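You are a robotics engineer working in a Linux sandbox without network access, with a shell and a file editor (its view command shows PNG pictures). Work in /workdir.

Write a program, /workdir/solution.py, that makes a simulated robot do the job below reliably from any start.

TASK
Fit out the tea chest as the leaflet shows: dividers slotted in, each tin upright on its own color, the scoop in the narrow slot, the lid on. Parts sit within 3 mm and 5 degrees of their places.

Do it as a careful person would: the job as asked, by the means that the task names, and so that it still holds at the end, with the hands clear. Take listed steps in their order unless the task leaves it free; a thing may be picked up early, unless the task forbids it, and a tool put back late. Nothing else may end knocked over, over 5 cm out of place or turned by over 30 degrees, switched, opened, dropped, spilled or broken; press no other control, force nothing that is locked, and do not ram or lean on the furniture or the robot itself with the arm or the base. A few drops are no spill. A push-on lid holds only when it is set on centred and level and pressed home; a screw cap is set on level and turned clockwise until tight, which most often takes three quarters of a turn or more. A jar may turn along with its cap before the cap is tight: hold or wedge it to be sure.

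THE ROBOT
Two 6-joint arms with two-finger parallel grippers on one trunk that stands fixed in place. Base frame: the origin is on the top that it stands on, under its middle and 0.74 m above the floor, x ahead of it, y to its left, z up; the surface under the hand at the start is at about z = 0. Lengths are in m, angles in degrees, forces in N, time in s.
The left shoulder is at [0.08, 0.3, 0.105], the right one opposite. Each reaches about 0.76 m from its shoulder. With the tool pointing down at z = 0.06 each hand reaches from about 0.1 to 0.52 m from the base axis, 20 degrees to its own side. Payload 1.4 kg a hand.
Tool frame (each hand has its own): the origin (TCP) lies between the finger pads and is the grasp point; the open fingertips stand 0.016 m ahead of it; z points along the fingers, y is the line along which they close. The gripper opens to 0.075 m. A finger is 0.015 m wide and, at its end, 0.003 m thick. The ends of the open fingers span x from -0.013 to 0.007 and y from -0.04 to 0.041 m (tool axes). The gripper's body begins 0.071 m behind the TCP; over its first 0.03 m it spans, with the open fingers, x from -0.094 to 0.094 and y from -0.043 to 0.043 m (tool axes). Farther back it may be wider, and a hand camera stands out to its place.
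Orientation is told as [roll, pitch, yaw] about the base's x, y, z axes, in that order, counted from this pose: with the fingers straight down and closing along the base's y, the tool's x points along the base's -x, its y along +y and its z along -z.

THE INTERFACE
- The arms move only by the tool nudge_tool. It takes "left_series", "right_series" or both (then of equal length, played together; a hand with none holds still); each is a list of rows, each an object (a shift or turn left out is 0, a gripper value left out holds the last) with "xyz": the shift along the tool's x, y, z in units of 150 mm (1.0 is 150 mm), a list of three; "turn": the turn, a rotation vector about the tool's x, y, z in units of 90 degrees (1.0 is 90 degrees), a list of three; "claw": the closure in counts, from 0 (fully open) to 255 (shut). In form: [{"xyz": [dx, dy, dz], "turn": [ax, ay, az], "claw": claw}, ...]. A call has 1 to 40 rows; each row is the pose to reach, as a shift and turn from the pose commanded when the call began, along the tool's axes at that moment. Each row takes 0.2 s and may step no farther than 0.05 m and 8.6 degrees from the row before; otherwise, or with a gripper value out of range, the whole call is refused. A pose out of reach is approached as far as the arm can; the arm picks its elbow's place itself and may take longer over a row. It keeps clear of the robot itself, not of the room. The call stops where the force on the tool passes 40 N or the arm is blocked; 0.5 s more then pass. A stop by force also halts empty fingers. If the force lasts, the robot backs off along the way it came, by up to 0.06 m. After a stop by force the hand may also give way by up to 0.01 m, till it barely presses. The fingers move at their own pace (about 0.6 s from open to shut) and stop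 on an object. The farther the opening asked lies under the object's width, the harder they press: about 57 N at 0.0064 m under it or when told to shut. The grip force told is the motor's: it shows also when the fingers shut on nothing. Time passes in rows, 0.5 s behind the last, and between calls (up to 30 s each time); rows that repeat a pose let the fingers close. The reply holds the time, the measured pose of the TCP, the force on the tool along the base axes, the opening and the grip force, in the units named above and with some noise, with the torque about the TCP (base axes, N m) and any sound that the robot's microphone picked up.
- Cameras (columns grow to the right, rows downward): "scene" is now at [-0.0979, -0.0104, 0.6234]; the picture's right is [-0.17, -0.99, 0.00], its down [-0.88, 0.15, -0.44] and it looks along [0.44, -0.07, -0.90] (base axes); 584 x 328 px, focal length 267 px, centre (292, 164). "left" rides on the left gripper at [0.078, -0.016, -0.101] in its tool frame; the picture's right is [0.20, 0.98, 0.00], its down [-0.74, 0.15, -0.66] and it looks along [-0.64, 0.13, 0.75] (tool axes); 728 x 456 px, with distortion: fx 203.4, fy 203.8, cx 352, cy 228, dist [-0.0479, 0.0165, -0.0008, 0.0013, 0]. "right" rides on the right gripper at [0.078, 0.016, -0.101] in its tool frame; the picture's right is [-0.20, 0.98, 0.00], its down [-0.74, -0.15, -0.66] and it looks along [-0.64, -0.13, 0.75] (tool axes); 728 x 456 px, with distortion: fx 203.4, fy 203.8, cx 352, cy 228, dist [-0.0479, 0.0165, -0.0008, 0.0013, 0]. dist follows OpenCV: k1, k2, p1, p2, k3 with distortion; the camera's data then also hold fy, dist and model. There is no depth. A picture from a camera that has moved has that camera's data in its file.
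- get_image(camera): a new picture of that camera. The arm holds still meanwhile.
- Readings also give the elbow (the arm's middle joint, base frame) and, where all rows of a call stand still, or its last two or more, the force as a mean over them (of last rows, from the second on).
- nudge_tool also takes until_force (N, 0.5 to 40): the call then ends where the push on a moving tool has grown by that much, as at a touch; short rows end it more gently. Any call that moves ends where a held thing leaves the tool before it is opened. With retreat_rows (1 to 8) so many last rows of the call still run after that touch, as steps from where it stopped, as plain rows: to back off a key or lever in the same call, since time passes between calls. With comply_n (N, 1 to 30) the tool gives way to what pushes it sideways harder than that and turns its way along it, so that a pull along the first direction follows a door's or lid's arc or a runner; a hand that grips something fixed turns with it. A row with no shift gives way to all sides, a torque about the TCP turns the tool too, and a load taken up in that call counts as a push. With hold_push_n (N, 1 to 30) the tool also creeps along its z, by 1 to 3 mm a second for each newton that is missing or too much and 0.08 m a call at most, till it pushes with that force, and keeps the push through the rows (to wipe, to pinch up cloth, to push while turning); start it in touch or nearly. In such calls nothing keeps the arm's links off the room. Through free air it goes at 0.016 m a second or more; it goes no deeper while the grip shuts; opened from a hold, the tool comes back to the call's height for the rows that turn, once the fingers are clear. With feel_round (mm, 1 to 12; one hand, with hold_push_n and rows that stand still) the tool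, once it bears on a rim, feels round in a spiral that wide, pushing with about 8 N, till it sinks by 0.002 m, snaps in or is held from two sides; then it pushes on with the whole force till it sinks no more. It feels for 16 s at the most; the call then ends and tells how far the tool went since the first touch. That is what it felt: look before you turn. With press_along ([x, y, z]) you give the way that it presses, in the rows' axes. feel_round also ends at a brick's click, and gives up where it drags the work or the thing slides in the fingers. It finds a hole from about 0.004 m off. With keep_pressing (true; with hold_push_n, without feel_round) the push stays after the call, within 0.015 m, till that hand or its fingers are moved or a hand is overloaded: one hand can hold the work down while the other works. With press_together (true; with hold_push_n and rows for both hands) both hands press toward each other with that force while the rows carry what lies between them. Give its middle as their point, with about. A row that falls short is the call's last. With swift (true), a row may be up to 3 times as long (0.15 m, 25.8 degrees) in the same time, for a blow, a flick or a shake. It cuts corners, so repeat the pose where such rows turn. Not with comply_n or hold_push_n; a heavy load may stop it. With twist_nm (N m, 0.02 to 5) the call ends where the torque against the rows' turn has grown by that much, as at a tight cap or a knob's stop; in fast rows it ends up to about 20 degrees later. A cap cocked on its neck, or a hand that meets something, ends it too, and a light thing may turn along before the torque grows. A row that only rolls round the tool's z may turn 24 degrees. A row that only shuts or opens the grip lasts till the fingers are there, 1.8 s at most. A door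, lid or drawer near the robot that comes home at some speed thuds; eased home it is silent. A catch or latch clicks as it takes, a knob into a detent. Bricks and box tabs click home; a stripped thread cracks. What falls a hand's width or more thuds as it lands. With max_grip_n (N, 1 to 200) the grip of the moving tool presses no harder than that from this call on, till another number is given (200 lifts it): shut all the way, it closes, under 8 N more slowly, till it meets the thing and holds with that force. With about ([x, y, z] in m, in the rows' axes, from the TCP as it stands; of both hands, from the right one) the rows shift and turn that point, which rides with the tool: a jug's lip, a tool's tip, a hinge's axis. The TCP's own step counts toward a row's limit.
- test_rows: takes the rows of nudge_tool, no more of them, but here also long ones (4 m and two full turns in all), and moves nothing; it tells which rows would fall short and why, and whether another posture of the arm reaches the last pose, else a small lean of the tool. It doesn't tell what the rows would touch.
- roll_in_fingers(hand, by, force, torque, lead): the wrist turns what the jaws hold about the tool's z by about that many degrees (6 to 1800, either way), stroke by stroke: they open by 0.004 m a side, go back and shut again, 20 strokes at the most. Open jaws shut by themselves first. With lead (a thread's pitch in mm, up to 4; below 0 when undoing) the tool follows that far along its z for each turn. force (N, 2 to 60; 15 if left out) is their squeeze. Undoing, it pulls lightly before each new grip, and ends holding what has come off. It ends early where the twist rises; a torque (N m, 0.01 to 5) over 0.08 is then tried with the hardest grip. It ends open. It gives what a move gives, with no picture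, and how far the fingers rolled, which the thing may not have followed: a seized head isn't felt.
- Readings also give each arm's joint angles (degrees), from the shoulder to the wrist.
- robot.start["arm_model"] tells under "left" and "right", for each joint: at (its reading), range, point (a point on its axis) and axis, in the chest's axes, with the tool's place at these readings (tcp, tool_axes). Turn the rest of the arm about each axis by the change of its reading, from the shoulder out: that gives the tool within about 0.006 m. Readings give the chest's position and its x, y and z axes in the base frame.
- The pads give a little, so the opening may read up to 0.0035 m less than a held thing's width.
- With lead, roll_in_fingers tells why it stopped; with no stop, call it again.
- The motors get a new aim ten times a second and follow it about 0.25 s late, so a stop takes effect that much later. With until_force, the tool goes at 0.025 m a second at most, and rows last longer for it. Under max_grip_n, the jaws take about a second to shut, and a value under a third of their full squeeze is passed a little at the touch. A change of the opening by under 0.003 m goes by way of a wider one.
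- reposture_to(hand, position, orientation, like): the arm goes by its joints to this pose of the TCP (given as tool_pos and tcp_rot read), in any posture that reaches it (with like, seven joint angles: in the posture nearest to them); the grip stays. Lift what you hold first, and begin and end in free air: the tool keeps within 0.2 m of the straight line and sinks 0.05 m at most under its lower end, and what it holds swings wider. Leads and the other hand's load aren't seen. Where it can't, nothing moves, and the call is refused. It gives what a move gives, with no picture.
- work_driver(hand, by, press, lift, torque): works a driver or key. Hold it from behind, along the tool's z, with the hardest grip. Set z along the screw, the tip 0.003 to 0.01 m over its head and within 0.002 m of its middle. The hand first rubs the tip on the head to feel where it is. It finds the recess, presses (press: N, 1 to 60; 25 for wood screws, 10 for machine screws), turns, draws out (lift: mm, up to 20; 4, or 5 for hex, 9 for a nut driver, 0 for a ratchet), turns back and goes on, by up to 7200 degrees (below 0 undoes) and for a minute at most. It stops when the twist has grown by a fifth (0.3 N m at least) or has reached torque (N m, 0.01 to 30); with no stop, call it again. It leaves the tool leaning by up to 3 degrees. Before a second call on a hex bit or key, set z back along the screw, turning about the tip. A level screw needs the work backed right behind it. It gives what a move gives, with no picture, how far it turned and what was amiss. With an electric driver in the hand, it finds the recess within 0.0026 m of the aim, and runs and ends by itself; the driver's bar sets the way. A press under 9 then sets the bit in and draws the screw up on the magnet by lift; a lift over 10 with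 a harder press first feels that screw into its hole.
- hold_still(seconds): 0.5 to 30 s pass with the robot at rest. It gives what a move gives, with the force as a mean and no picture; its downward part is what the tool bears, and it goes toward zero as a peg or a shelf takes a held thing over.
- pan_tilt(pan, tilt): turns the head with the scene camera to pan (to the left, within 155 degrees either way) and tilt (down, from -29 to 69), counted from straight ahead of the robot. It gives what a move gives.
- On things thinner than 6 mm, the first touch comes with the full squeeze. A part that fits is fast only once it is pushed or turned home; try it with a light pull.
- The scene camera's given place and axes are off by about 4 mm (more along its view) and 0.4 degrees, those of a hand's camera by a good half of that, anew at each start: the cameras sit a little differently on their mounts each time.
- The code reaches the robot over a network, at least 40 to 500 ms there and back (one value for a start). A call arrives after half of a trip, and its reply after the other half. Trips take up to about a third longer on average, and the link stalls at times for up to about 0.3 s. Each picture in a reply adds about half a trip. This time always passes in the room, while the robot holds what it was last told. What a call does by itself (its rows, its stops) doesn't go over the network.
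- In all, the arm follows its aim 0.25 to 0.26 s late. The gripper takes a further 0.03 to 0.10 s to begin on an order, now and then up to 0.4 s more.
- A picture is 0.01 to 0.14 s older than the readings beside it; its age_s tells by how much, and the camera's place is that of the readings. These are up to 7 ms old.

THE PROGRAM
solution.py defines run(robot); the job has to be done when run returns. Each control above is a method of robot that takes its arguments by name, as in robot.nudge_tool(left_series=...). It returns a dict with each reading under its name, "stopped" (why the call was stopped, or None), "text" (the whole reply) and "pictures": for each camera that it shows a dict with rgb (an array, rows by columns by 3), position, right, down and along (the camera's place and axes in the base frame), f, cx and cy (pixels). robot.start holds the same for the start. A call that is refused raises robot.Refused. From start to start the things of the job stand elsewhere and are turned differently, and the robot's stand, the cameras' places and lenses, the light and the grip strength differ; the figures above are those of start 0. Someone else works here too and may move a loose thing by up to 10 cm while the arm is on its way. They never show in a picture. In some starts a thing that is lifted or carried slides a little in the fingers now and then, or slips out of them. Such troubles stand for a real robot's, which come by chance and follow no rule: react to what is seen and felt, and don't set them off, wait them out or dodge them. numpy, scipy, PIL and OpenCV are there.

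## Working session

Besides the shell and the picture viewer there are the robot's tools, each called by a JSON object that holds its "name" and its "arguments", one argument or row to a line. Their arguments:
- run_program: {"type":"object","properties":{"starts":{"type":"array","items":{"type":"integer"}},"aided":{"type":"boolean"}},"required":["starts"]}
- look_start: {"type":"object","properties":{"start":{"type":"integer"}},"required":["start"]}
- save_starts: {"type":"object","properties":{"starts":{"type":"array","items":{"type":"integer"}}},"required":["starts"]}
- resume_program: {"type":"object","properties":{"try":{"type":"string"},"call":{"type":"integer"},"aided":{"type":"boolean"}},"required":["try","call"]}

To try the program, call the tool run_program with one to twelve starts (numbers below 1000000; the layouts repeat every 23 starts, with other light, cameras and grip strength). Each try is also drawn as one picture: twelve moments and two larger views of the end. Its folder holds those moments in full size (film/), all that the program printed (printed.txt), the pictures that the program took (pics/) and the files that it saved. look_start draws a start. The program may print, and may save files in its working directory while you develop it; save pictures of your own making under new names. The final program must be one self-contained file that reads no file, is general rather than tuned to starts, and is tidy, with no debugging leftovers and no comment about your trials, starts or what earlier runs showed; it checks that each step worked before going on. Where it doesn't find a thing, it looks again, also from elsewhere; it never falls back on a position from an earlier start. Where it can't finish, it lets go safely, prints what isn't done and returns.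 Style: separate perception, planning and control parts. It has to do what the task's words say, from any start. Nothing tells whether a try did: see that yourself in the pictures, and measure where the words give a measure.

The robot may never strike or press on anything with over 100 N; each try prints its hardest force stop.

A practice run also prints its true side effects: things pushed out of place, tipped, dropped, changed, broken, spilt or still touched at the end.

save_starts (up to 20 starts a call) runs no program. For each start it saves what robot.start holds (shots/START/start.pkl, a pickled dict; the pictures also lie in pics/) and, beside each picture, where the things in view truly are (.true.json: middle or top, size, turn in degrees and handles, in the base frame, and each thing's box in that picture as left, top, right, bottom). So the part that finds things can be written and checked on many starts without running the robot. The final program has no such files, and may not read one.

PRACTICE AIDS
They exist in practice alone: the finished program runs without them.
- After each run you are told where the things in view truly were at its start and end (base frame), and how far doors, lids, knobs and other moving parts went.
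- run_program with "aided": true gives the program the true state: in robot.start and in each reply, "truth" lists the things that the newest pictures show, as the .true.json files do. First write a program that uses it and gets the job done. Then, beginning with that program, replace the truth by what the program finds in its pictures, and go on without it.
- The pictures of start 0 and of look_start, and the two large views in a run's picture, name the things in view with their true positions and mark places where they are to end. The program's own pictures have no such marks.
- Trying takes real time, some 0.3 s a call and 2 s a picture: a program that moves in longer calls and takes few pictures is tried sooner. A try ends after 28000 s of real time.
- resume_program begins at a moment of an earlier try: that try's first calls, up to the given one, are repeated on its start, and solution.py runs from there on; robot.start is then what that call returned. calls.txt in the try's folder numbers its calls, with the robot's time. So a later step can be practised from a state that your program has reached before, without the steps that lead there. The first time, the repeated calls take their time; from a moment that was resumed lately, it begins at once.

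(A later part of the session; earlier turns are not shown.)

```bash
cd /workdir; cat src/2b_eyes.py
```

```text
TABLE_AREA = ((0.0, 0.72), (-0.78, 0.75))

# Ways in which a part may have moved in the fingers: along the tool's x and z, and in pitch.
SWINGS = [(0, 0, pitch) for pitch in (0, 3, -3, 7, -7, 12, -12, 18, -18, 25, -25, 33, -33, 42, -42)]
SLIDES = [(0, 0, 0), (0, 0.005, 0), (0, 0, 7), (0, 0, -7), (0.005, 0, 0), (-0.005, 0, 0), (0, -0.004, 0),
          (0, 0.005, 7), (0, 0.005, -7), (0, 0.01, 0), (0, 0, 14), (0, 0, -14)]
# How far a thing may be from its supposed pose if it stands on the table.
STANDING = [0.004, 0.004, 0.0001, 0.05 * DEG, 0.05 * DEG, 2 * DEG]
UPRIGHT = [0.006, 0.006, 0.0015, 0.4 * DEG, 0.4 * DEG, 2 * DEG]
FREELY = [0.006, 0.006, 0.006, 2 * DEG, 2 * DEG, 2 * DEG]
ROUGHLY = [0.004, 0.004, 0.0005, 0.2 * DEG, 0.2 * DEG, 4 * DEG]
# The reaches within which a thing is sought, one after another.
NEARBY, WIDELY = (0, 0.01), (0, 0.04, 0.13)
# Shifts that help a fit off edges which only look like the right ones.
STEPS = np.vstack([np.zeros(3), 0.007 * np.eye(3), -0.007 * np.eye(3), 0.014 * X, -0.014 * X])


def around(frame, reach):
    return [(middle - reach, middle + reach) for middle in frame[:2, 3]]


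def merit(fit):
    return fit.points * fit.support ** 2


def stood_up(frame, height):
    """The upright pose on the table that keeps a thing's point at that height in place."""
    return upright(*carry(frame, height * Z)[:2], 0, yaw_of(frame))


class Calibration:
    """A Kalman filter for the errors of an arm's joint readings (an offset each, and a sag that
    grows with the way from the home posture), and for the chest's x, y and yaw as that arm finds
    them.  It learns from things that stand level on the table, and from seeing the same chest out
    of different postures.  The readings give the tool's true place in the home posture, so the
    arm's foot is shifted to make up for the offsets there."""

    HOME = np.radians([0, 24.8, 73, 81.7, 0, 0])
    SAG, SAG_DOUBT = np.array([0, 0.018, 0.009, 0.009, 0, 0]), np.array([0, 0.016, 0.011, 0.02, 0, 0])
    DRIFT = np.diag(np.r_[np.radians([0.01, 0.04, 0.04, 0.1, 0.1, 0.04]), np.zeros(6), 0.0002, 0.0002, 0.05 * DEG] ** 2)

    def __init__(self, side):
        self.nominal, self.linkage = Linkage(side), Linkage(side)
        self.state = np.r_[np.zeros(6), self.SAG, np.zeros(3)]
        self.doubt = np.diag(np.r_[np.radians([0.7, 1, 1, 2, 2, 3.5]), self.SAG_DOUBT, 1, 1, 1] ** 2)

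    def joints(self, reading, state=None):
        state = self.state if state is None else state
        return reading + state[:6] + state[6:12] * (reading - self.HOME)

    def reading(self, joints):
        return self.HOME + (joints - self.HOME - self.state[:6]) / (1 + self.state[6:12])

    def shift(self, state):
        return (self.nominal.tool(self.HOME) - self.nominal.tool(self.HOME + state[:6]))[:3, 3]

    def expect_chest(self, frame, reach):
        self.state[12:] = *frame[:2, 3], yaw_of(frame)
        self.doubt[12:], self.doubt[:, 12:] = 0, 0
        self.doubt[12:, 12:] = np.diag(np.square([reach, reach, reach / 0.4]))

    def learn(self, reading, in_tool, errors):
        """Takes in a thing's pose in the tool frame.  The errors are those of its height and lean,
        and for the chest also those of its place and yaw."""
        def misfit(state):
            seen = shifted(self.nominal.tool(self.joints(reading, state)), self.shift(state)) @ in_tool
            yaw = yaw_of(upright(yaw=-state[14]) @ seen)
            return np.r_[seen[2, 3], seen[:2, 2], carry(seen, RIM * Z)[:2] - state[12:14], yaw][:len(noise)]

        noise = np.diag(np.repeat(errors, [1, 2, 2, 1][:len(errors)]) ** 2)
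        self.doubt += self.DRIFT
        for _ in range(2):
            now = misfit(self.state)
            slopes = np.array([misfit(self.state + 1e-4 * unit) - now for unit in np.eye(len(self.state))]).T / 1e-4
            spread = slopes @ self.doubt @ slopes.T + noise
            if now[3:] @ np.linalg.solve(spread[3:, 3:], now[3:]) < 18:
                gain = self.doubt @ slopes.T @ np.linalg.inv(spread)
                self.state = self.state - gain @ now
                self.doubt -= gain @ slopes @ self.doubt
                self.linkage.base = self.nominal.base + self.shift(self.state)
                self.linkage.limits = self.joints(self.nominal.limits)
                break
            self.expect_chest(self.linkage.tool(self.joints(reading)) @ in_tool, 0.1)


class Eyes:
    """Takes pictures, finds the things in them and keeps the workplace up to date."""

    def __init__(self, robot, arms, workplace):
        self.robot, self.arms, self.workplace = robot, arms, workplace
        self.mounts = {side: self.find_mount(arm) for side, arm in arms.items()}
        self.overview = None

    def picture(self, camera):
        return View(self.robot.get_image(camera=camera)["pictures"][camera])

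    def find_mount(self, arm):
        """Measures where the camera sits on the hand, by the open fingers in its picture."""
        view = View(self.robot.start["pictures"][arm.name])
        view.relative = np.log(view.relative)      # the fingers are dark
        fit = fit_shape(view, finger_shape(arm.side), arm.tool, [0.002] * 3 + [0.25 * DEG] * 3,
                        (8, 5, 3, 2, 1.5), view.pose)
        return inverse(fit.pose if fit.support > 0.5 else arm.tool) @ view.pose

    def block_robot(self, view, skip=None):
        bodies = [np.vstack([circle(0.042, z, 12) for z in (0, 0.03)]),
                  np.vstack([circle(0.018, z, 12) for z in (0, 0.42)])]
        for arm in self.arms.values():
            if arm is not skip:
                bodies += arm.linkage.bodies(arm.joints, arm.width)
            if arm.part is not None:
                bodies += arm.part.bodies(arm.tool @ arm.held)
        view.blocked = view.covered(bodies, 1)

    def scene_view(self, pan):
        self.robot.pan_tilt(pan=pan, tilt=57)
        view = self.picture("scene")
        self.block_robot(view)
        return view

    def hand_view(self, arm):
        view = self.picture(arm.name)
        view.pose = arm.tool @ self.mounts[arm.side]
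        view.block_hand(arm.tool, arm.width)
        if arm.part is not None:
            arm.part.pose = arm.tool @ arm.held
        return view

    def is_held(self, thing):
        return any(thing is arm.part for arm in self.arms.values())

    # ---- finding things roughly

    def sightings(self, view, thing, area=TABLE_AREA, step=0.003, count=1, blocked=None):
        """The best scores of a thing's pattern, with their poses, where no other thing stands."""
        taken = [(other.pose, other.blocks) for other in self.workplace.others(thing)
                 if other not in thing.contents and not self.is_held(other)]
        return scan(view, thing.pattern, area, step, thing.yaws, count, blocked, taken)

    def best_sighting(self, view, thing):
        """Searches the whole table.  The edges of the thing's shape add to the score of its pattern.
        Places near its last one count for more, and those that were tried in vain for less."""
        def weighed(score, frame):
            if score > 0.4:
                score += 0.6 * fit_shape(view, thing.shape, frame, ROUGHLY, (3, 2, 1.5)).support
            if thing.measured is not None and gap_between(frame, thing.measured)[0] < 0.13:
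                score += 0.15
            tries = sum(gap_between(frame, place)[0] < 0.03 for place in thing.refuted)
            return score - 0.2 * min(tries, 2), frame

        sightings = self.sightings(view, thing, count=4 + 4 * len(thing.refuted))
        return max((weighed(*sighting) for sighting in sightings), key=lambda sighting: sighting[0])

    def find_leaflets(self, view):
        avoid = []
        for _ in range(3):
            leaflet = Leaflet()
            score, leaflet.pose = scan(view, leaflet.pattern, ((0.3, 0.65), (-1.0, 1.1)), 0.005, leaflet.yaws,
                                       1, taken=avoid)[0]
            if score > 0.35:
                self.workplace.leaflets.append(leaflet)
                avoid.append((leaflet.pose, np.array([block(box(-0.4, 0.4, -0.42, 0.42, 0, 0.1))])))

    def keep_overview(self, view):
        """Keeps a scene picture, with the known things marked, to tell where the table is bare."""
        view.blocked = view.covered([thing.outline(thing.pose) for thing in self.workplace.others()], 4)
        self.overview = view

    def is_bare(self, points):
        view = self.overview
        spots = np.rint(view.pixels(points[view.shows(points)])).astype(int)
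        return (view.likeness("table")[spots[:, 1], spots[:, 0]] < 0.4).sum() < 0.2 * len(points)

    def check_neighbours(self, view, thing):
        """Looks whether the loose things near a thing still stand where they did."""
        for other in self.workplace.others(thing):
            near = np.linalg.norm(other.pose[:2, 3] - thing.pose[:2, 3]) < 0.25
            if near and not self.is_held(other) and self.workplace.holder(other) is other \
                    and not isinstance(other, Leaflet):
                score, frame = self.sightings(view, other, around(other.pose, 0.12))[0]
                if score > other.likely and gap_between(frame, other.pose)[0] > 0.007:
                    other.move_to(other.alike(frame))

    # ---- measuring them

    def hiding(self, view, thing):
        """The pixels in which a thing may be hidden by others, apart from what stands in it."""
        eye, holder, bodies = view.pose[:3, 3], self.workplace.holder(thing), []
        for other in self.workplace.others(thing):
            nearer = np.linalg.norm(other.pose[:2, 3] - eye[:2]) < np.linalg.norm(thing.pose[:2, 3] - eye[:2])
            if other is holder or other in holder.contents:
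                if isinstance(other, Tin) and thing is not holder and (nearer or not isinstance(thing, Tin)):
                    bodies.append(carry(other.pose, Tin.upper_part))
            elif self.is_held(other) or nearer:
                bodies += other.bodies(other.pose)
        return view.covered(bodies, 3)

    def in_sight(self, arm, tool, thing):
        """How much of a thing's landmarks the camera would see past the hand and its load."""
        view = View(self.robot.start["pictures"][arm.name])
        view.pose = tool @ self.mounts[arm.side]
        view.block_hand(tool, arm.width)
        view.blocked = view.covered(arm.part.bodies(tool @ arm.held), 3)
        return view.shows(carry(thing.pose, thing.landmarks.edges[:, :3])).mean()

    def by_landmarks(self, view, thing, guess):
        return fit_shape(view, thing.landmarks, guess, FREELY, (16, 10, 6, 4, 2.5, 1.5),
                         blocked=self.hiding(view, thing))

    def measure(self, view, thing, reach):
        """The best fit of a thing's shape, within a reach of the place where it is thought to be."""
        blocked, shape = self.hiding(view, thing), thing.shape
        tins = [carry(seat, Tin.upper_part) for part, seat in thing.contents.items() if isinstance(part, Tin)]

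        def best_fit(guesses):
            return max((fit_shape(view, shape, guess, UPRIGHT if isinstance(thing, Divider) else FREELY,
                                  blocked=blocked | view.covered([carry(guess, tin) for tin in tins], 3))
                        for guess in guesses), key=merit)

        if not reach:
            return best_fit([thing.pose])
        sightings = self.sightings(view, thing, around(thing.pose, reach), 0.002, 5, blocked)
        guesses = [thing.pose] + [frame for score, frame in sightings if score > 0.5 * thing.likely]
        if thing.landmarks:
            guesses += [self.by_landmarks(view, thing, guess).pose for guess in guesses]
        fit = best_fit(guesses + [thing.pose @ upright(*step) for step in STEPS[1:]])
        for others in ([upright(), *thing.lookalikes], [upright()]):
            fit = best_fit([fit.pose @ other @ upright(*step) for step in STEPS for other in others])
        return fit._replace(pose=thing.alike(fit.pose))

    def locate(self, arm, view, thing, reaches=WIDELY):
        """Measures a thing that stands on the table, and with it the arm's errors.  Gives the
        thing's pose as seen, which is exact with respect to the hand."""
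        fit = Fit(thing.pose, 0, 0)
        for reach in reaches:
            fit = max(fit, self.measure(view, thing, reach), key=merit)
            distance, angle = gap_between(fit.pose, thing.pose)
            if fit.support > (0.6 if distance < 0.003 else 0.7):
                break
        enough = 0.38 if distance < 0.005 and angle < 10 * DEG else thing.enough
        if fit.support < enough or fit.points < 20 or lean_of(fit.pose) > 9 * DEG:
            raise Lost(thing)
        in_tool = inverse(arm.tool) @ fit.pose
        arm.calibration.learn(arm.reading, in_tool, thing.errors)
        view.pose = arm.tool @ self.mounts[arm.side]
        if arm.part is not None:
            arm.part.pose = arm.tool @ arm.held
        seen = arm.tool @ in_tool
        thing.move_to(stood_up(seen, thing.top))
        thing.measured, thing.refuted = thing.pose, []
        if thing.slim:
            thing.pose = seen = fit_shape(view, thing.shape, thing.pose, STANDING,
                                          blocked=self.hiding(view, thing)).pose
            e = inverse(seen) @ arm.tool @ in_tool  #DBG
            print("      free vs standing", (e[:3, 3] * 1000).round(1), np.degrees(turn_of(e)).round(1))  #DBG
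        return seen

    def locate_within(self, view, part, holder, seen):
        """Measures a part that stands in the chest or the rest, which was seen at a pose."""
        guess = seen @ inverse(holder.pose) @ part.pose
        fit = fit_shape(view, part.shape, guess, part.leeway, (4, 2.5, 1.5, 1.5), blocked=self.hiding(view, part),
                        walls=(seen, holder.shape.solids))
        view.items.append((part.shape, inverse(view.pose) @ fit.pose))  #DBG
        e = inverse(seen @ holder.contents[part]) @ fit.pose  #DBG
        print(f"    [{view.name}] {part.name} within sup {fit.support:.2f} n {fit.points}", (e[:3, 3] * 1000).round(2), np.degrees(turn_of(e)).round(1))  #DBG
        return fit

    def check_tins(self, view, seen):
        """Measures the tins that show well in the chest, as the fingers may have pushed them aside."""
        chest = self.workplace.chest
        for tin in chest.tins:
            fit = self.locate_within(view, tin, chest, seen)
            if fit.support > 0.6 and fit.points > 30:
                tin.offset = inverse(seen @ chest.contents[tin]) @ fit.pose
        chest.move_to(chest.pose)

    def locate_part(self, arm, view, part, reaches=WIDELY):
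        """Measures a part wherever it stands.  Gives its pose and that of its holder, as seen."""
        holder = self.workplace.holder(part)
        if holder is part:
            return (self.locate(arm, view, part, reaches),) * 2
        if isinstance(part, Lid):
            frame = holder.pose if arm.survey is None else arm.surveyed_chest
            fit = max((self.measure(view, part, reach) for reach in NEARBY), key=merit)
        else:
            frame = self.locate(arm, view, holder, reaches)
            fit = self.locate_within(view, part, holder, frame)
        if fit.support < 0.35:
            raise Lost(part)
        part.offset, part.refuted = inverse(frame @ holder.contents[part]) @ fit.pose, []
        holder.move_to(holder.pose)
        return fit.pose, frame

    def locate_held(self, arm, view):
        """Looks whether the part has swung between the pads or slid along them, and if so
        measures it anew.  It takes clearer signs to believe in a slide."""
        part, chest = arm.part, self.workplace.chest
        before, pads = arm.tool @ arm.held, arm.tool @ pose(position=0.006 * Z)
        walls = None if chest.pose is None else (chest.pose, chest.walls)

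        def best_fit(give, starts):
            return max((fit_shape(view, part.shape, before, give, (4, 2.5, 1.5, 1.5), pads,
                                  np.array([x, 0, z, 0, pitch * DEG, 0]), walls=walls)
                        for x, z, pitch in starts), key=merit)

        fit = fit_shape(view, part.shape, before, 0.05 * part.give, (1.5,), pads, walls=walls)
        tries = 1 if fit.support > 0.7 else 12 if fit.support > 0.35 else None
        options = [(best_fit(part.give * [0.08, 1, 0.08, 1, 1, 1], SWINGS[:tries]), 1),
                   (best_fit(part.give, SLIDES[:tries]), 1.6)]
        print(f"    [{view.name}] held {fit.support:.2f} n {fit.points}", *[f"| {o.support:.2f} n {o.points} {((inverse(pads) @ o.pose @ inverse(before) @ pads)[:3, 3] * 1000).round(1)} {np.degrees(turn_of(inverse(pads) @ o.pose @ inverse(before) @ pads)).round(1)}" for o, _ in options])  #DBG
        for option, doubt in options:
            if option.points > fit.points + 9 * doubt and option.support > fit.support + 0.1 * doubt \
                    and view.apart(part.shape, fit.pose, option.pose) > part.jitter * doubt:
                fit, arm.held = option, inverse(arm.tool) @ option.pose
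                print("     MOVED", doubt)  #DBG
        free = options[-1][0]
        if free.support > max(0.45, fit.support - 0.05):
            arm.held = blend(arm.held, inverse(arm.tool) @ free.pose, part.trust)
        part.pose = arm.tool @ arm.held
        return fit.support > 0.25
```

```bash
cd /workdir; cat src/1_parts.py src/1b_things.py
```

```text
# ======================================================================================
# What the things look like.  Each has its origin in the middle of its foot.
# ======================================================================================

FLOOR, LEDGE, RIM = 0.008, 0.039, 0.046      # heights in the chest
PITCH, CELLS_Y, SLOT_Y = 0.057, 0.022, -0.0587
TIN_RADIUS, TIN_TOP, TIN_HEIGHT = 0.0235, 0.0219, 0.060      # the top's radius is that of its colour
DIVIDER_HEIGHT, DIVIDER_HALF = 0.038, 0.0025
REST_PITCH, REST_TOP = 0.036, 0.008
LID_TOP, KNOB_TOP, KNOB_RADIUS = 0.0415, 0.064, 0.011
HANDLE_HALF, HANDLE_TOP, BOWL = 0.0065, 0.017, 0.019      # the scoop's bowl begins at that x

# The leaflet's cells, as (column, row), in the order of its steps.
CELLS = {"blue": (1, 1), "green": (0, 1), "red": (-1, 1),
         "black": (1, -1), "purple": (0, -1), "yellow": (-1, -1)}

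# Mixes of red, green and blue (relative to the table) in which a thing stands out.  Those of the
# colours are zero or less for the table, for steel and for white.
PALE = np.array([1, 1, 1]) / 3
TINTS = {"red": np.array([0.9, -0.5, -0.4]), "green": np.array([-0.85, 1.0, -0.2]),
         "blue": np.array([-0.9, 0.0, 0.66]), "yellow": np.array([0.4, 0.4, -0.8]),
         "purple": np.array([0.2, -1.0, 0.68]), "black": -PALE,
         "scoop": np.array([1.0, 0.1, -1.1])}
IN_SHADOW = 0.6      # leniency for edges that a shadow can turn from light to dark


def cell_centre(colour):
    column, row = CELLS[colour]
    return np.array([column * PITCH, CELLS_Y + row * PITCH / 2])


def line(start, end, side, tint=PALE, leniency=0.0, spacing=0.004):
    """Samples of a straight edge, one row each: place, direction, the side on which the tint is
    stronger, the tint, and how much any other change of colour counts as well."""
    start, end = np.array(start, float), np.array(end, float)
    length = np.linalg.norm(end - start)
    along = (end - start) / length
    count = int(length / spacing) + 1
    trim = min(0.0015, length / 3)
    steps = np.linspace(trim, length - trim, count) if count > 1 else np.array([length / 2])
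    rest = np.tile(np.r_[along, side, tint, leniency], (count, 1))
    return np.hstack([start + steps[:, None] * along, rest])


def rectangle(x, y, z, half_x, half_y, tint=PALE, leniency=0.0):
    """A level outline whose inside has more of the tint."""
    return np.vstack(
        [line([x - half_x, y + s * half_y, z], [x + half_x, y + s * half_y, z], -s * Y, tint, leniency)
         for s in (-1, 1)] +
        [line([x + s * half_x, y - half_y, z], [x + s * half_x, y + half_y, z], -s * X, tint, leniency)
         for s in (-1, 1)])


def loop(points, tint, side=None, spacing=0.003):
    """A level, closed curve that has more of the tint inside, or on the given side."""
    points = np.vstack([points, points[:1]])
    ends = np.r_[0, np.cumsum(np.linalg.norm(np.diff(points, axis=0), axis=1))]
    marks = np.linspace(0, ends[-1], round(ends[-1] / spacing), endpoint=False)
    places = np.column_stack([np.interp(marks, ends, column) for column in points.T])
    along = np.roll(places, -1, 0) - np.roll(places, 1, 0)
    along /= np.linalg.norm(along, axis=1, keepdims=True)
    sides = np.cross(Z, along) if side is None else np.tile(side, (len(places), 1))
    return np.hstack([places, along, sides, np.tile(np.r_[tint, 0], (len(places), 1))])


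def oval(x0, x1, half_y, z, corner):
    """Points round a level rectangle with round corners."""
    rim = carry(upright(yaw=np.pi / 32), circle(corner, z, 32))
    rim[:, 0] += np.where(rim[:, 0] > 0, x1 - corner, x0 + corner)
    rim[:, 1] += np.where(rim[:, 1] > 0, half_y - corner, corner - half_y)
    return rim


def rounded_block(x0, x1, half_y, height, corner, bevels):
    """Points on a block with round corners and softened lower and upper edges."""
    rims = []
    for angle in np.linspace(0, np.pi / 2, 4):
        for bevel, face, way in zip(bevels, (0, height), (1, -1)):
            inset, rise = bevel * (1 - np.sin(angle)), bevel * (1 - np.cos(angle))
            rims.append(oval(x0 + inset, x1 - inset, half_y - inset, face + way * rise, corner - inset))
    return np.vstack(rims)


class Shape:
    """A thing's look: fixed edges, rounded lumps (points, tint) whose outlines depend on the
    view, and the boxes that hide its edges."""

    def __init__(self, edges=(), lumps=(), solids=()):
        self.edges = np.vstack([np.zeros((0, 13)), *edges])
        self.lumps = list(lumps)
        self.solids = np.array(solids).reshape(-1, 2, 3)

    def moved(self, frame):
        """The same shape set into another by a pose that turns it by quarter turns only."""
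        edges = self.edges.copy()
        edges[:, :3] = carry(frame, edges[:, :3])
        edges[:, 3:6] = edges[:, 3:6] @ frame[:3, :3].T
        edges[:, 6:9] = edges[:, 6:9] @ frame[:3, :3].T
        return Shape([edges], [(carry(frame, points), tint) for points, tint in self.lumps],
                     [np.sort(carry(frame, solid), 0) for solid in self.solids])

    def __add__(self, other):
        return Shape([self.edges, other.edges], self.lumps + other.lumps,
                     [*self.solids, *other.solids])


def chest_shape(filled=()):
    """The chest; the patches of the filled cells are covered."""
    inner, back, front, groove = 0.0832, 0.0767, -0.0327, 0.003
    lip_x, lip_y, slot_half = 0.0899, 0.0834, 0.018
    top = RIM - 0.0004
    edges = [rectangle(0, 0, top, lip_x, lip_y),
             rectangle(0, 0, LEDGE, 0.095, 0.0885, -PALE),
             rectangle(0, 0, 0, 0.095, 0.0885, -PALE),
             rectangle(0, SLOT_Y, top, inner, slot_half, -PALE)]
    for colour in CELLS:
        if colour not in filled:
            edges += [rectangle(*cell_centre(colour), FLOOR, 0.0222, 0.0222),
                      rectangle(*cell_centre(colour), FLOOR, 0.0195, 0.0195, -PALE)]
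    walls = [(s * X, s * inner * X, Y, [front, CELLS_Y, back]) for s in (-1, 1)]
    walls += [(s * Y, y * Y, X, [-inner, -PITCH / 2, PITCH / 2, inner])
              for s, y in ((1, back), (-1, front))]
    for out, face, along, stops in walls:
        for i, (a, b) in enumerate(zip(stops, stops[1:])):
            a, b = a + groove * (i > 0), b - groove * (i < len(stops) - 2)
            edges.append(line(face + a * along + top * Z, face + b * along + top * Z, out))
        for stop in stops[1:-1]:
            for s in (-1, 1):
                mouth = face + (stop + s * groove) * along + top * Z
                edges += [line(mouth, mouth + 0.004 * out, s * along),
                          line(mouth, mouth - 0.033 * Z, s * along)]
    solids = [box(-0.095, 0.095, -0.0885, 0.0885, 0, FLOOR),
              box(-lip_x, lip_x, back, lip_y, 0, top),
              box(-lip_x, lip_x, SLOT_Y + slot_half, front, 0, top),
              box(-lip_x, lip_x, -lip_y, SLOT_Y - slot_half, 0, top)]
    for s in (-1, 1):
        solids += [box(s * inner, s * lip_x, -lip_y, lip_y, 0, top),
                   box(s * lip_x, s * 0.095, -0.0885, 0.0885, 0, LEDGE),
                   box(-0.095, 0.095, s * lip_y, s * 0.0885, 0, LEDGE)]
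    return Shape(edges, solids=solids)


def divider_shape(half_length, top_notches=(), bottom_notches=()):
    """On top, a darker strip of end grain shows at each end and beside each notch."""
    half, top, notch, grain = DIVIDER_HALF, DIVIDER_HEIGHT, 0.0029, 0.00125

    def pieces(notches):
        stops = [-half_length] + [x + s * notch for x in notches for s in (-1, 1)] + [half_length]
        return list(zip(stops[::2], stops[1::2]))

    def across(x, side):
        return line([x, -half, top], [x, half, top], side * X, PALE, IN_SHADOW, 0.002)

    edges, solids = [], [box(-half_length, half_length, -half, half, top / 2 - 0.001, top / 2 + 0.001)]
    for a, b in pieces(top_notches):
        edges += [line([a, s * half, top], [b, s * half, top], -s * Y, PALE, IN_SHADOW, 0.002) for s in (-1, 1)]
        edges += [across(x + s * inset, s) for x, s in ((a, 1), (b, -1)) for inset in (0, grain)]
        solids.append(box(a, b, -half, half, top / 2, top))
    for a, b in pieces(bottom_notches):
        edges += [line([a, s * half, 0], [b, s * half, 0], Z, leniency=1) for s in (-1, 1)]
        solids.append(box(a, b, -half, half, 0, top / 2))
    for x in bottom_notches:
        edges += [across(x + s * (notch + inset), s * side) for s in (-1, 1) for inset, side in ((0, -1), (grain, 1))]
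    return Shape(edges, solids=solids)


def rest_shape():
    edges = [rectangle(0, 0, z, 0.055, 0.05, -PALE, IN_SHADOW) for z in (0.001, REST_TOP - 0.001)]
    return Shape(edges, solids=[box(-0.055, 0.055, -0.05, 0.05, 0, REST_TOP - 0.001)])


def tin_shape(colour):
    """The colour shows on top, and between the steel of the cap and that of the foot."""
    rings = [(TIN_TOP, TIN_HEIGHT, None), (0.0234, 0.0445, -Z), (0.0233, 0.0048, Z)]
    core = [box(-x, x, -y, y, 0, TIN_HEIGHT - 0.001) for x, y, _ in circle(TIN_RADIUS + 0.0002, 0, 32)[1:8]]
    return Shape([loop(circle(radius, z, 96), TINTS[colour], side) for radius, z, side in rings], solids=core)


def scoop_shape():
    tint = TINTS["scoop"]
    handle = rounded_block(-0.075, BOWL + 0.004, HANDLE_HALF, HANDLE_TOP, 0.0035, (0.003, 0.0007))
    bowl = rounded_block(BOWL, 0.075, 0.015, 0.018, 0.0125, (0.0085, 0.0003))
    return Shape([loop(oval(BOWL + 0.0026, 0.0726, 0.0125, 0.0184, 0.011), -PALE)], [(handle, tint), (bowl, tint)])


def lid_shape():
    edges = [rectangle(0, 0, LID_TOP, 0.0713, 0.0648),
             rectangle(0, 0, 0.04, 0.095, 0.0885, leniency=1),
             rectangle(0, 0, 0, 0.095, 0.0885, -PALE)]
    return Shape(edges, solids=[box(-0.095, 0.095, -0.0885, 0.0885, 0, 0.04)])


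# A pattern lists likenesses, each with a weight and the spots where it is expected.


def frame_spots(half_x, half_y, z, count=9):
    xs, ys = np.linspace(-half_x, half_x, count), np.linspace(-half_y, half_y, count)
    return np.vstack([grid(xs, [-half_y, half_y], [z]), grid([-half_x, half_x], ys[1:-1], [z])])


def chest_pattern(filled=()):
    pattern = [("bright", 0.6, frame_spots(0.087, 0.081, RIM)),
               ("bright", 0.2, grid(np.linspace(-0.07, 0.07, 8), [-0.0367], [RIM])),
               ("bright", -0.6, frame_spots(0.094, 0.088, LEDGE + 0.002)),
               ("bright", -0.2, grid(np.linspace(-0.07, 0.07, 8), [SLOT_Y], [RIM]))]
    for colour in CELLS:
        spots = circle(0.016, FLOOR + TIN_HEIGHT * (colour in filled), 8)
        pattern.append((colour, 0.17, spots + np.r_[cell_centre(colour), 0]))
    return pattern


def divider_pattern(rows, foot):
    """Dividers that stand side by side at a height, each given by its half length and its y."""
    top = foot + DIVIDER_HEIGHT
    tops = np.vstack([grid(np.arange(0.004 - half, half, 0.009), [y], [top]) for half, y in rows])
    ends = np.vstack([grid([-half - 0.014, -half - 0.007, half + 0.007, half + 0.014], [y], [top])
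                      for half, y in rows])
    return [("bright", 1.3, tops), ("bright", -1.0, np.vstack([tops + 0.008 * Y, tops - 0.008 * Y])),
            ("bright", -0.3, ends), ("maple", 0.2, tops)]


def rest_pattern(rows):
    plate = grid(np.linspace(-0.048, 0.048, 6), [-0.046, -0.018, 0.018, 0.046], [REST_TOP])
    if rows:
        return divider_pattern(rows, REST_TOP) + [("walnut", 0.3, plate)]
    return [("walnut", 1.0, plate), ("walnut", -1.0, frame_spots(0.064, 0.059, REST_TOP))]


def tin_pattern(colour):
    """A tin's top: a white label between two segments of its colour."""
    label = grid(np.linspace(-0.013, 0.013, 5), [-0.002, 0.002], [TIN_HEIGHT])
    segments = np.vstack([grid([-0.009, 0, 0.009], [-0.014, 0.014], [TIN_HEIGHT]),
                          grid([0], [-0.018, 0.018], [TIN_HEIGHT])])
    contrast = {"black": 0.7, "yellow": 0.1}.get(colour, 0.3)
    return [("bright", contrast, label), ("bright", -contrast, segments), (colour, 1.1 - contrast, segments),
            (colour, -0.3, label), (colour, -0.4, circle(0.03, TIN_HEIGHT, 12))]


def scoop_pattern():
    handle, bowl = np.arange(-0.07, 0.012, 0.008), np.arange(0.028, 0.07, 0.008)
    flanks = grid(handle, [-0.015, 0.015], [0.008])
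    around = np.vstack([grid(bowl, [-0.025, 0.025], [0.008]), grid([-0.085, 0.085], [-0.004, 0, 0.004], [0.008])])
    return [("warm", 0.9, grid(handle, [-0.002, 0.002], [0.012])), ("warm", -0.9, flanks),
            ("warm", 0.55, grid(bowl, [-0.011, 0, 0.011], [0.012])), ("warm", -0.55, around),
            ("table", 0.25, grid(handle, [-0.025, 0.025], [0]))]


def lid_pattern():
    inlay, border = frame_spots(0.066, 0.0595, LID_TOP), frame_spots(0.077, 0.0705, LID_TOP)
    return [("bright", 0.6, inlay), ("bright", -0.6, border), ("maple", 0.2, inlay), ("walnut", 0.3, border),
            ("walnut", 0.2, frame_spots(0.089, 0.0825, 0.04))]


def leaflet_pattern():
    def on_sheet(ys, zs):
        spots = grid([0], ys, zs)
        return spots + 0.5 * spots[:, 2:] * X

    across, up = np.linspace(-0.18, 0.18, 12), np.linspace(0.02, 0.16, 6)
    return [("white", 0.4, on_sheet(across, [0.012])), ("white", -0.4, grid([-0.012], across, [0])),
            ("white", 0.6, on_sheet([-0.2, -0.19, 0.19, 0.2], up)),
            ("white", -0.6, on_sheet([-0.232, -0.222, 0.222, 0.232], up))]


# A finger's section at several depths along the tool: (z, thickness, least x, greatest x).
FINGER = [(0.016, 0.003, -0.008, 0.007), (-0.010, 0.0078, -0.027, 0.008),
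          (-0.050, 0.024, -0.062, 0.009), (-0.072, 0.025, -0.094, 0.009)]
HAND_BODY = box(-0.094, 0.012, -0.047, 0.047, -0.105, -0.065)
HAND_MOTOR = box(-0.078, -0.010, -0.034, 0.034, -0.20, -0.105)
HAND_CAMERA = box(0.062, 0.100, -0.036, 0.036, -0.125, -0.088)


def finger_pieces(opening):
    """The corner points of the convex pieces of both fingers, in the tool frame."""
    pieces = []
    for side in (-1, 1):
        sections = [grid([x0, x1], [side * opening / 2, side * (opening / 2 + thick)], [z])
                    for z, thick, x0, x1 in FINGER]
        pieces += [np.vstack(pair) for pair in zip(sections, sections[1:])]
    return pieces


def finger_shape(side):
    """The outline of the open fingers as the camera of that hand sees it."""
    lines = [([-0.0432, 0.0376, -0.046], [-0.0076, 0.0376, 0.016], Y),
             ([-0.0424, -0.0374, -0.0362], [-0.0069, -0.0374, 0.012], -Y),
             ([-0.002, 0.0277, -0.0706], [-0.002, 0.0013, -0.0706], -Z)]
    for s in (-1, 1):
        lines += [([0.007, s * 0.0424, -0.009], [0.007, s * 0.0604, -0.053], -s * Y),
                  ([0.007, s * 0.04, 0.0098], [0.007, s * 0.04285, -0.006], -s * Y)]
    mirror = np.array([1, -side, 1])
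    return Shape([line(mirror * a, mirror * b, mirror * dark, -PALE, spacing=0.002) for a, b, dark in lines])


def finger_points(opening):
    depths = [0.016, 0.012, 0.008, 0.004, 0, -0.005, -0.01, -0.016, -0.023, -0.031, -0.04, -0.05, -0.06]
    table = np.array(FINGER[::-1])
    points = []
    for z in depths:
        thick, x0, x1 = (np.interp(z, table[:, 0], column) for column in table.T[1:])
        ys = np.outer([-1, 1], [opening / 2, opening / 2 + thick]).ravel()
        points.append(grid(np.linspace(x0, x1, 4), ys, [z]))
    return np.vstack(points)


def hull_points(solid, spacing):
    """Points on the faces of a box."""
    points = grid(*[np.linspace(a, b, int(np.ceil((b - a) / spacing)) + 1) for a, b in solid.T])
    return points[np.isclose(points[:, None], solid).any((1, 2))]


HAND_POINTS = np.vstack([hull_points(solid, 0.04) for solid in (HAND_BODY, HAND_MOTOR, HAND_CAMERA)])
ARM_RADIUS = 0.035


def block(solid, rounding=0.0):
    """A box with rounded upright edges, as middle, half sizes and that radius."""
    return np.r_[solid.mean(0), np.ptp(solid, axis=0) / 2, rounding]


def post(radius, z0, z1):
    return block(box(-radius, radius, -radius, radius, z0, z1), radius)


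TRUNK = [(upright(), np.array([post(0.025, 0, 0.7), post(0.045, 0, 0.05)]))] + [
    (upright(0.06, y), np.array([post(0.042, 0, 0.14), block(box(-0.036, 0.036, -0.1, 0.1, -0.01, 0.004))]))
    for y in (-0.3, 0.3)]
# The robot keeps a hand out of these boxes round its arms' feet, and its fingers that far from the upper arm.
KEEP_OUT = [(upright(0.06, y), np.array([block(box(-0.044, 0.044, -0.108, 0.108, -0.01, 0.053))])) for y in (-0.3, 0.3)]
KEEP_OFF = 0.049

# ======================================================================================
# The things of the job
# ======================================================================================


class Thing:
    """Something on the table.  What stands in it (parts with their seats) moves along with it.

    A search for its pattern tries the given yaws.  From one score on the thing is likely to be there,
    and from another, to which its edges add, it is sure to be.  A fit of its shape in a new place
    needs enough support, and is checked against its lookalike poses.  A slim thing doesn't tell its
    own distance and lean well.
    """

    yaws, likely, sure, errors = np.radians(range(0, 360, 4)), 0.85, 1.27, (0.0005, 0.3 * DEG)
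    turns, lookalikes, enough, slim = (0,), [], 0.55, False
    name = shape = pattern = blocks = landmarks = None

    def __init__(self):
        self.pose = None
        self.contents = {}
        self.measured = None      # where a hand's camera last found it
        self.refuted = []      # places where it was sought in vain since then

    @property
    def top(self):
        return (self.blocks[:, 2] + self.blocks[:, 5]).max()

    def move_to(self, frame):
        self.pose = frame
        for part, seat in self.contents.items():
            part.pose = None if frame is None else frame @ seat @ part.offset
            part.measured = part.measured if frame is None else part.pose

    def alike(self, frame):
        """Of the poses that look like the given one, the one turned most like the thing's."""
        return max((frame @ upright(yaw=yaw) for yaw in self.turns), key=lambda f: f[:3, 0] @ self.pose[:3, 0])

    def bodies(self, frame):
        """Points on each of the thing's blocks."""
        return [carry(frame, row[:3] + (np.vstack([circle(row[6], z, 12) for z in (-row[5], 0, row[5])]) if row[6]
                                        else hull_points(np.array([-row[3:6], row[3:6]]), 0.02)))
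                for row in self.blocks]

    def outline(self, frame):
        return np.vstack(self.bodies(frame))


class Chest(Thing):
    name, errors = "chest", (0.0006, 0.25 * DEG, 0.0006, 0.15 * DEG)
    blocks = np.array([block(solid) for solid in chest_shape().solids])

    @property
    def tins(self):
        return [part for part in self.contents if isinstance(part, Tin)]

    @property
    def shape(self):
        return sum((part.shape.moved(seat) for part, seat in self.contents.items() if isinstance(part, Divider)),
                   chest_shape([tin.colour for tin in self.tins]))

    @property
    def landmarks(self):
        """The tops of its tins, which can be picked out from much farther off than its own edges."""
        tops = [loop(carry(self.contents[tin] @ tin.offset, circle(TIN_TOP, TIN_HEIGHT)), TINTS[tin.colour])
                for tin in self.tins]
        return Shape(tops) if len(tops) > 1 else None

    @property
    def walls(self):
        """The boxes that hide what goes into it."""
        return np.vstack([self.shape.solids] + [tin.shape.moved(tin.seat).solids for tin in self.tins])

    @property
    def pattern(self):
        return chest_pattern([tin.colour for tin in self.tins])

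    @property
    def sure(self):
        return 1.2 - 0.03 * len(self.tins)


class Rest(Thing):
    name, yaws, errors = "divider rest", np.radians(range(0, 360, 2)), (0.001, 0.5 * DEG)
    sure, enough = 1.2, 0.45
    landmarks = Shape(lumps=[(corners(box(-0.055, 0.055, -0.05, 0.05, 0.0005, REST_TOP - 0.0005)), -PALE)])
    blocks = np.array([block(box(-0.055, 0.055, -0.05, 0.05, 0, REST_TOP))]
                      + [block(box(s * 0.032, s * 0.05, -0.045, 0.045, 0, 0.02)) for s in (-1, 1)])

    @property
    def shape(self):
        return sum((part.shape.moved(seat) for part, seat in self.contents.items()), rest_shape())

    @property
    def lookalikes(self):
        """It looks much the same when turned about the middle of what stands in it."""
        rows = [seat[1, 3] for seat in self.contents.values()]
        return [upright(0, min(rows) + max(rows), 0, np.pi)] if rows else []

    @property
    def pattern(self):
        return rest_pattern([(part.half_length, seat[1, 3]) for part, seat in self.contents.items()])


class Leaflet(Thing):
    name, yaws, pattern = "leaflet", np.radians(range(-12, 13, 3)), leaflet_pattern()
    blocks = np.array([block(box(0.5 * z, 0.19, -0.21, 0.21, z, z + 0.03)) for z in np.arange(0, 0.26, 0.03)])


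class Part(Thing):
    """A thing that goes into the chest, where it sinks by its depth into its seat.

    It looks the same after each of its turns.  The fingers come to it with the given opening and
    find it that wide.  Play is how well it must be lined up to go in.
    Give is how far it may slide in the fingers (shifts and turns in the tool's axes), and trust
    the weight of each new look at it there.  Leeway is how far it may lie from its seat (in its
    own axes), and tolerance how far it is left lying.
    """

    turns, depth, rise, relay_cost = (0, np.pi), RIM - FLOOR, 0.045, 2.5
    jitter, trust, tolerance = 0.8, 0.0, 0.002
    give = np.array([0.004, 0.00005, 0.004, 0.05 * DEG, 5 * DEG, 0.05 * DEG])
    leeway = np.array([0.002, 0.002, 0.0002, 0.2 * DEG, 0.2 * DEG, 2 * DEG])
    seat = width = opening = play = None
    offset = upright()      # from its seat in the chest or the rest, as measured last

    def is_home(self):
        distance, angle = gap_between(self.offset, upright())
        return distance < self.tolerance and angle < 3 * DEG

    def set_grips(self, x, z, yaws, tilts):
        """Tool poses with their costs.  The middle of the fingers' last 16 mm is at (x, 0, z);
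        the hand's camera is toward the yaw, and the hand leans that way by the tilt."""
        self.grips = np.array([upright(x, 0, z, yaw * DEG) @ pose(turn(tilt * DEG * Y) @ np.diag([1.0, -1, -1]))
                               @ pose(position=-0.008 * Z) for yaw in yaws for tilt in tilts])
        self.grip_costs = [(tilt / (24 if tilt > 0 else 16)) ** 2 for _ in yaws for tilt in tilts]


class Divider(Part):
    width, opening, play = 2 * DIVIDER_HALF, 0.028, 0.002
    jitter, tolerance, relay_cost, enough = 0.3, 0.0025, 12, 0.4
    errors, lookalikes = (0.003, 5 * DEG), [upright(y=y) for y in (-0.0035, 0.0035)]
    leeway = np.array([0.002, 0.001, 0.0001, DEG, 0.05 * DEG, DEG])

    def __init__(self, name, half_length, grip_x, seat, **notches):
        super().__init__()
        self.name, self.half_length, self.seat = name, half_length, seat
        self.shape, self.pattern = divider_shape(half_length, **notches), divider_pattern([(half_length, 0)], 0)
        self.blocks = np.array([block(box(-half_length, half_length, -DIVIDER_HALF, DIVIDER_HALF,
                                          0, DIVIDER_HEIGHT))])
        self.set_grips(grip_x, DIVIDER_HEIGHT - 0.016, [0], range(-24, 37, 6))


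class Tin(Part):
    width, opening, play, trust = 2 * TIN_RADIUS, 0.068, 0.0013, 0.5
    turns, yaws, errors = tuple(np.radians(range(0, 360, 15))), np.radians(range(0, 180, 15)), (0.001, DEG)
    blocks = np.array([post(TIN_RADIUS, 0, TIN_HEIGHT)])
    upper_part = np.vstack([circle(TIN_RADIUS, z, 16) for z in (0.035, TIN_HEIGHT)])

    def __init__(self, colour):
        super().__init__()
        self.name, self.colour, self.seat = colour + " tin", colour, upright(*cell_centre(colour), FLOOR)
        self.shape, self.pattern = tin_shape(colour), tin_pattern(colour)
        self.sure = {"black": 1.27, "yellow": 1.2}.get(colour, 1.1)
        self.set_grips(0, TIN_HEIGHT - 0.009, [0], range(-12, 49, 6))


class Scoop(Part):
    name, shape, pattern, likely = "scoop", scoop_shape(), scoop_pattern(), 0.91
    width, opening, play, slim = 2 * HANDLE_HALF, 0.036, 0.002, True
    turns, seat, errors, rise = (0,), upright(0, SLOT_Y, FLOOR), (0.002, 3 * DEG), 0.072
    blocks = np.array([block(box(-0.075, BOWL, -HANDLE_HALF, HANDLE_HALF, 0, HANDLE_TOP)),
                       block(box(BOWL, 0.075, -0.015, 0.015, 0, 0.018))])

    def __init__(self):
        super().__init__()
        self.set_grips(0, 0.0155, [0, 180], range(-12, 31, 6))


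class Lid(Part):
    name, shape, pattern, likely, sure = "lid", lid_shape(), lid_pattern(), 0.95, 1.4
    width, opening = 2 * KNOB_RADIUS, 0.05
    yaws, seat, depth = np.radians(range(0, 180, 4)), upright(0, 0, LEDGE), FLOOR + TIN_HEIGHT - LEDGE
    lookalikes, relay_cost = [upright(yaw=np.pi / 2)], 6
    give = np.array([0.003, 0.001, 0.003, 2 * DEG, 3 * DEG, 3 * DEG])
    blocks = np.array([block(box(-0.095, 0.095, -0.0885, 0.0885, 0, LID_TOP)), post(KNOB_RADIUS, LID_TOP, KNOB_TOP)])

    def __init__(self):
        super().__init__()
        self.set_grips(0, KNOB_TOP - 0.009, range(0, 180, 30), range(-8, 33, 8))

    def is_home(self):
        """A lid that lies level and below the top of the lip is held in place by it."""
        x, y, z = self.offset[:3, 3]
        return z < 0.0025 and lean_of(self.offset) < 1.3 * DEG and np.hypot(x, y) < 0.007


class Workplace:
    """All things, as far as their places are known."""

    def __init__(self):
        self.chest, self.rest, self.leaflets = Chest(), Rest(), []
        self.dividers = [Divider("long divider", 0.086, 0, upright(0, CELLS_Y, FLOOR),
                                 top_notches=(-PITCH / 2, PITCH / 2))]
        self.dividers += [Divider(f"{order} short divider", 0.0575, -0.02,
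                                  upright(s * PITCH / 2, CELLS_Y, FLOOR, np.pi / 2), bottom_notches=(0,))
                          for order, s in (("first", -1), ("second", 1))]
        self.rest.contents = {part: upright(0, (1 - i) * REST_PITCH, REST_TOP)
                              for i, part in enumerate(self.dividers)}
        self.tins = [Tin(colour) for colour in CELLS]
        self.scoop, self.lid = Scoop(), Lid()
        self.parts = self.dividers + self.tins + [self.scoop, self.lid]

    def others(self, skip=None):
        """The things whose places are known."""
        return [thing for thing in (self.chest, self.rest, *self.leaflets, *self.parts)
                if thing is not skip and thing.pose is not None]

    def obstacles(self, skip=None):
        """Things count where they are known to be, or else where they were measured last."""
        things = (self.chest, self.rest, *self.leaflets, *self.parts)
        places = [(thing.measured if thing.pose is None else thing.pose, thing.blocks)
                  for thing in things if thing is not skip]
        return [(frame, blocks) for frame, blocks in places if frame is not None]

    def holder(self, part):
        """The chest or the rest that a part stands in, else the part itself."""
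        return next((thing for thing in (self.chest, self.rest) if part in thing.contents), part)
```

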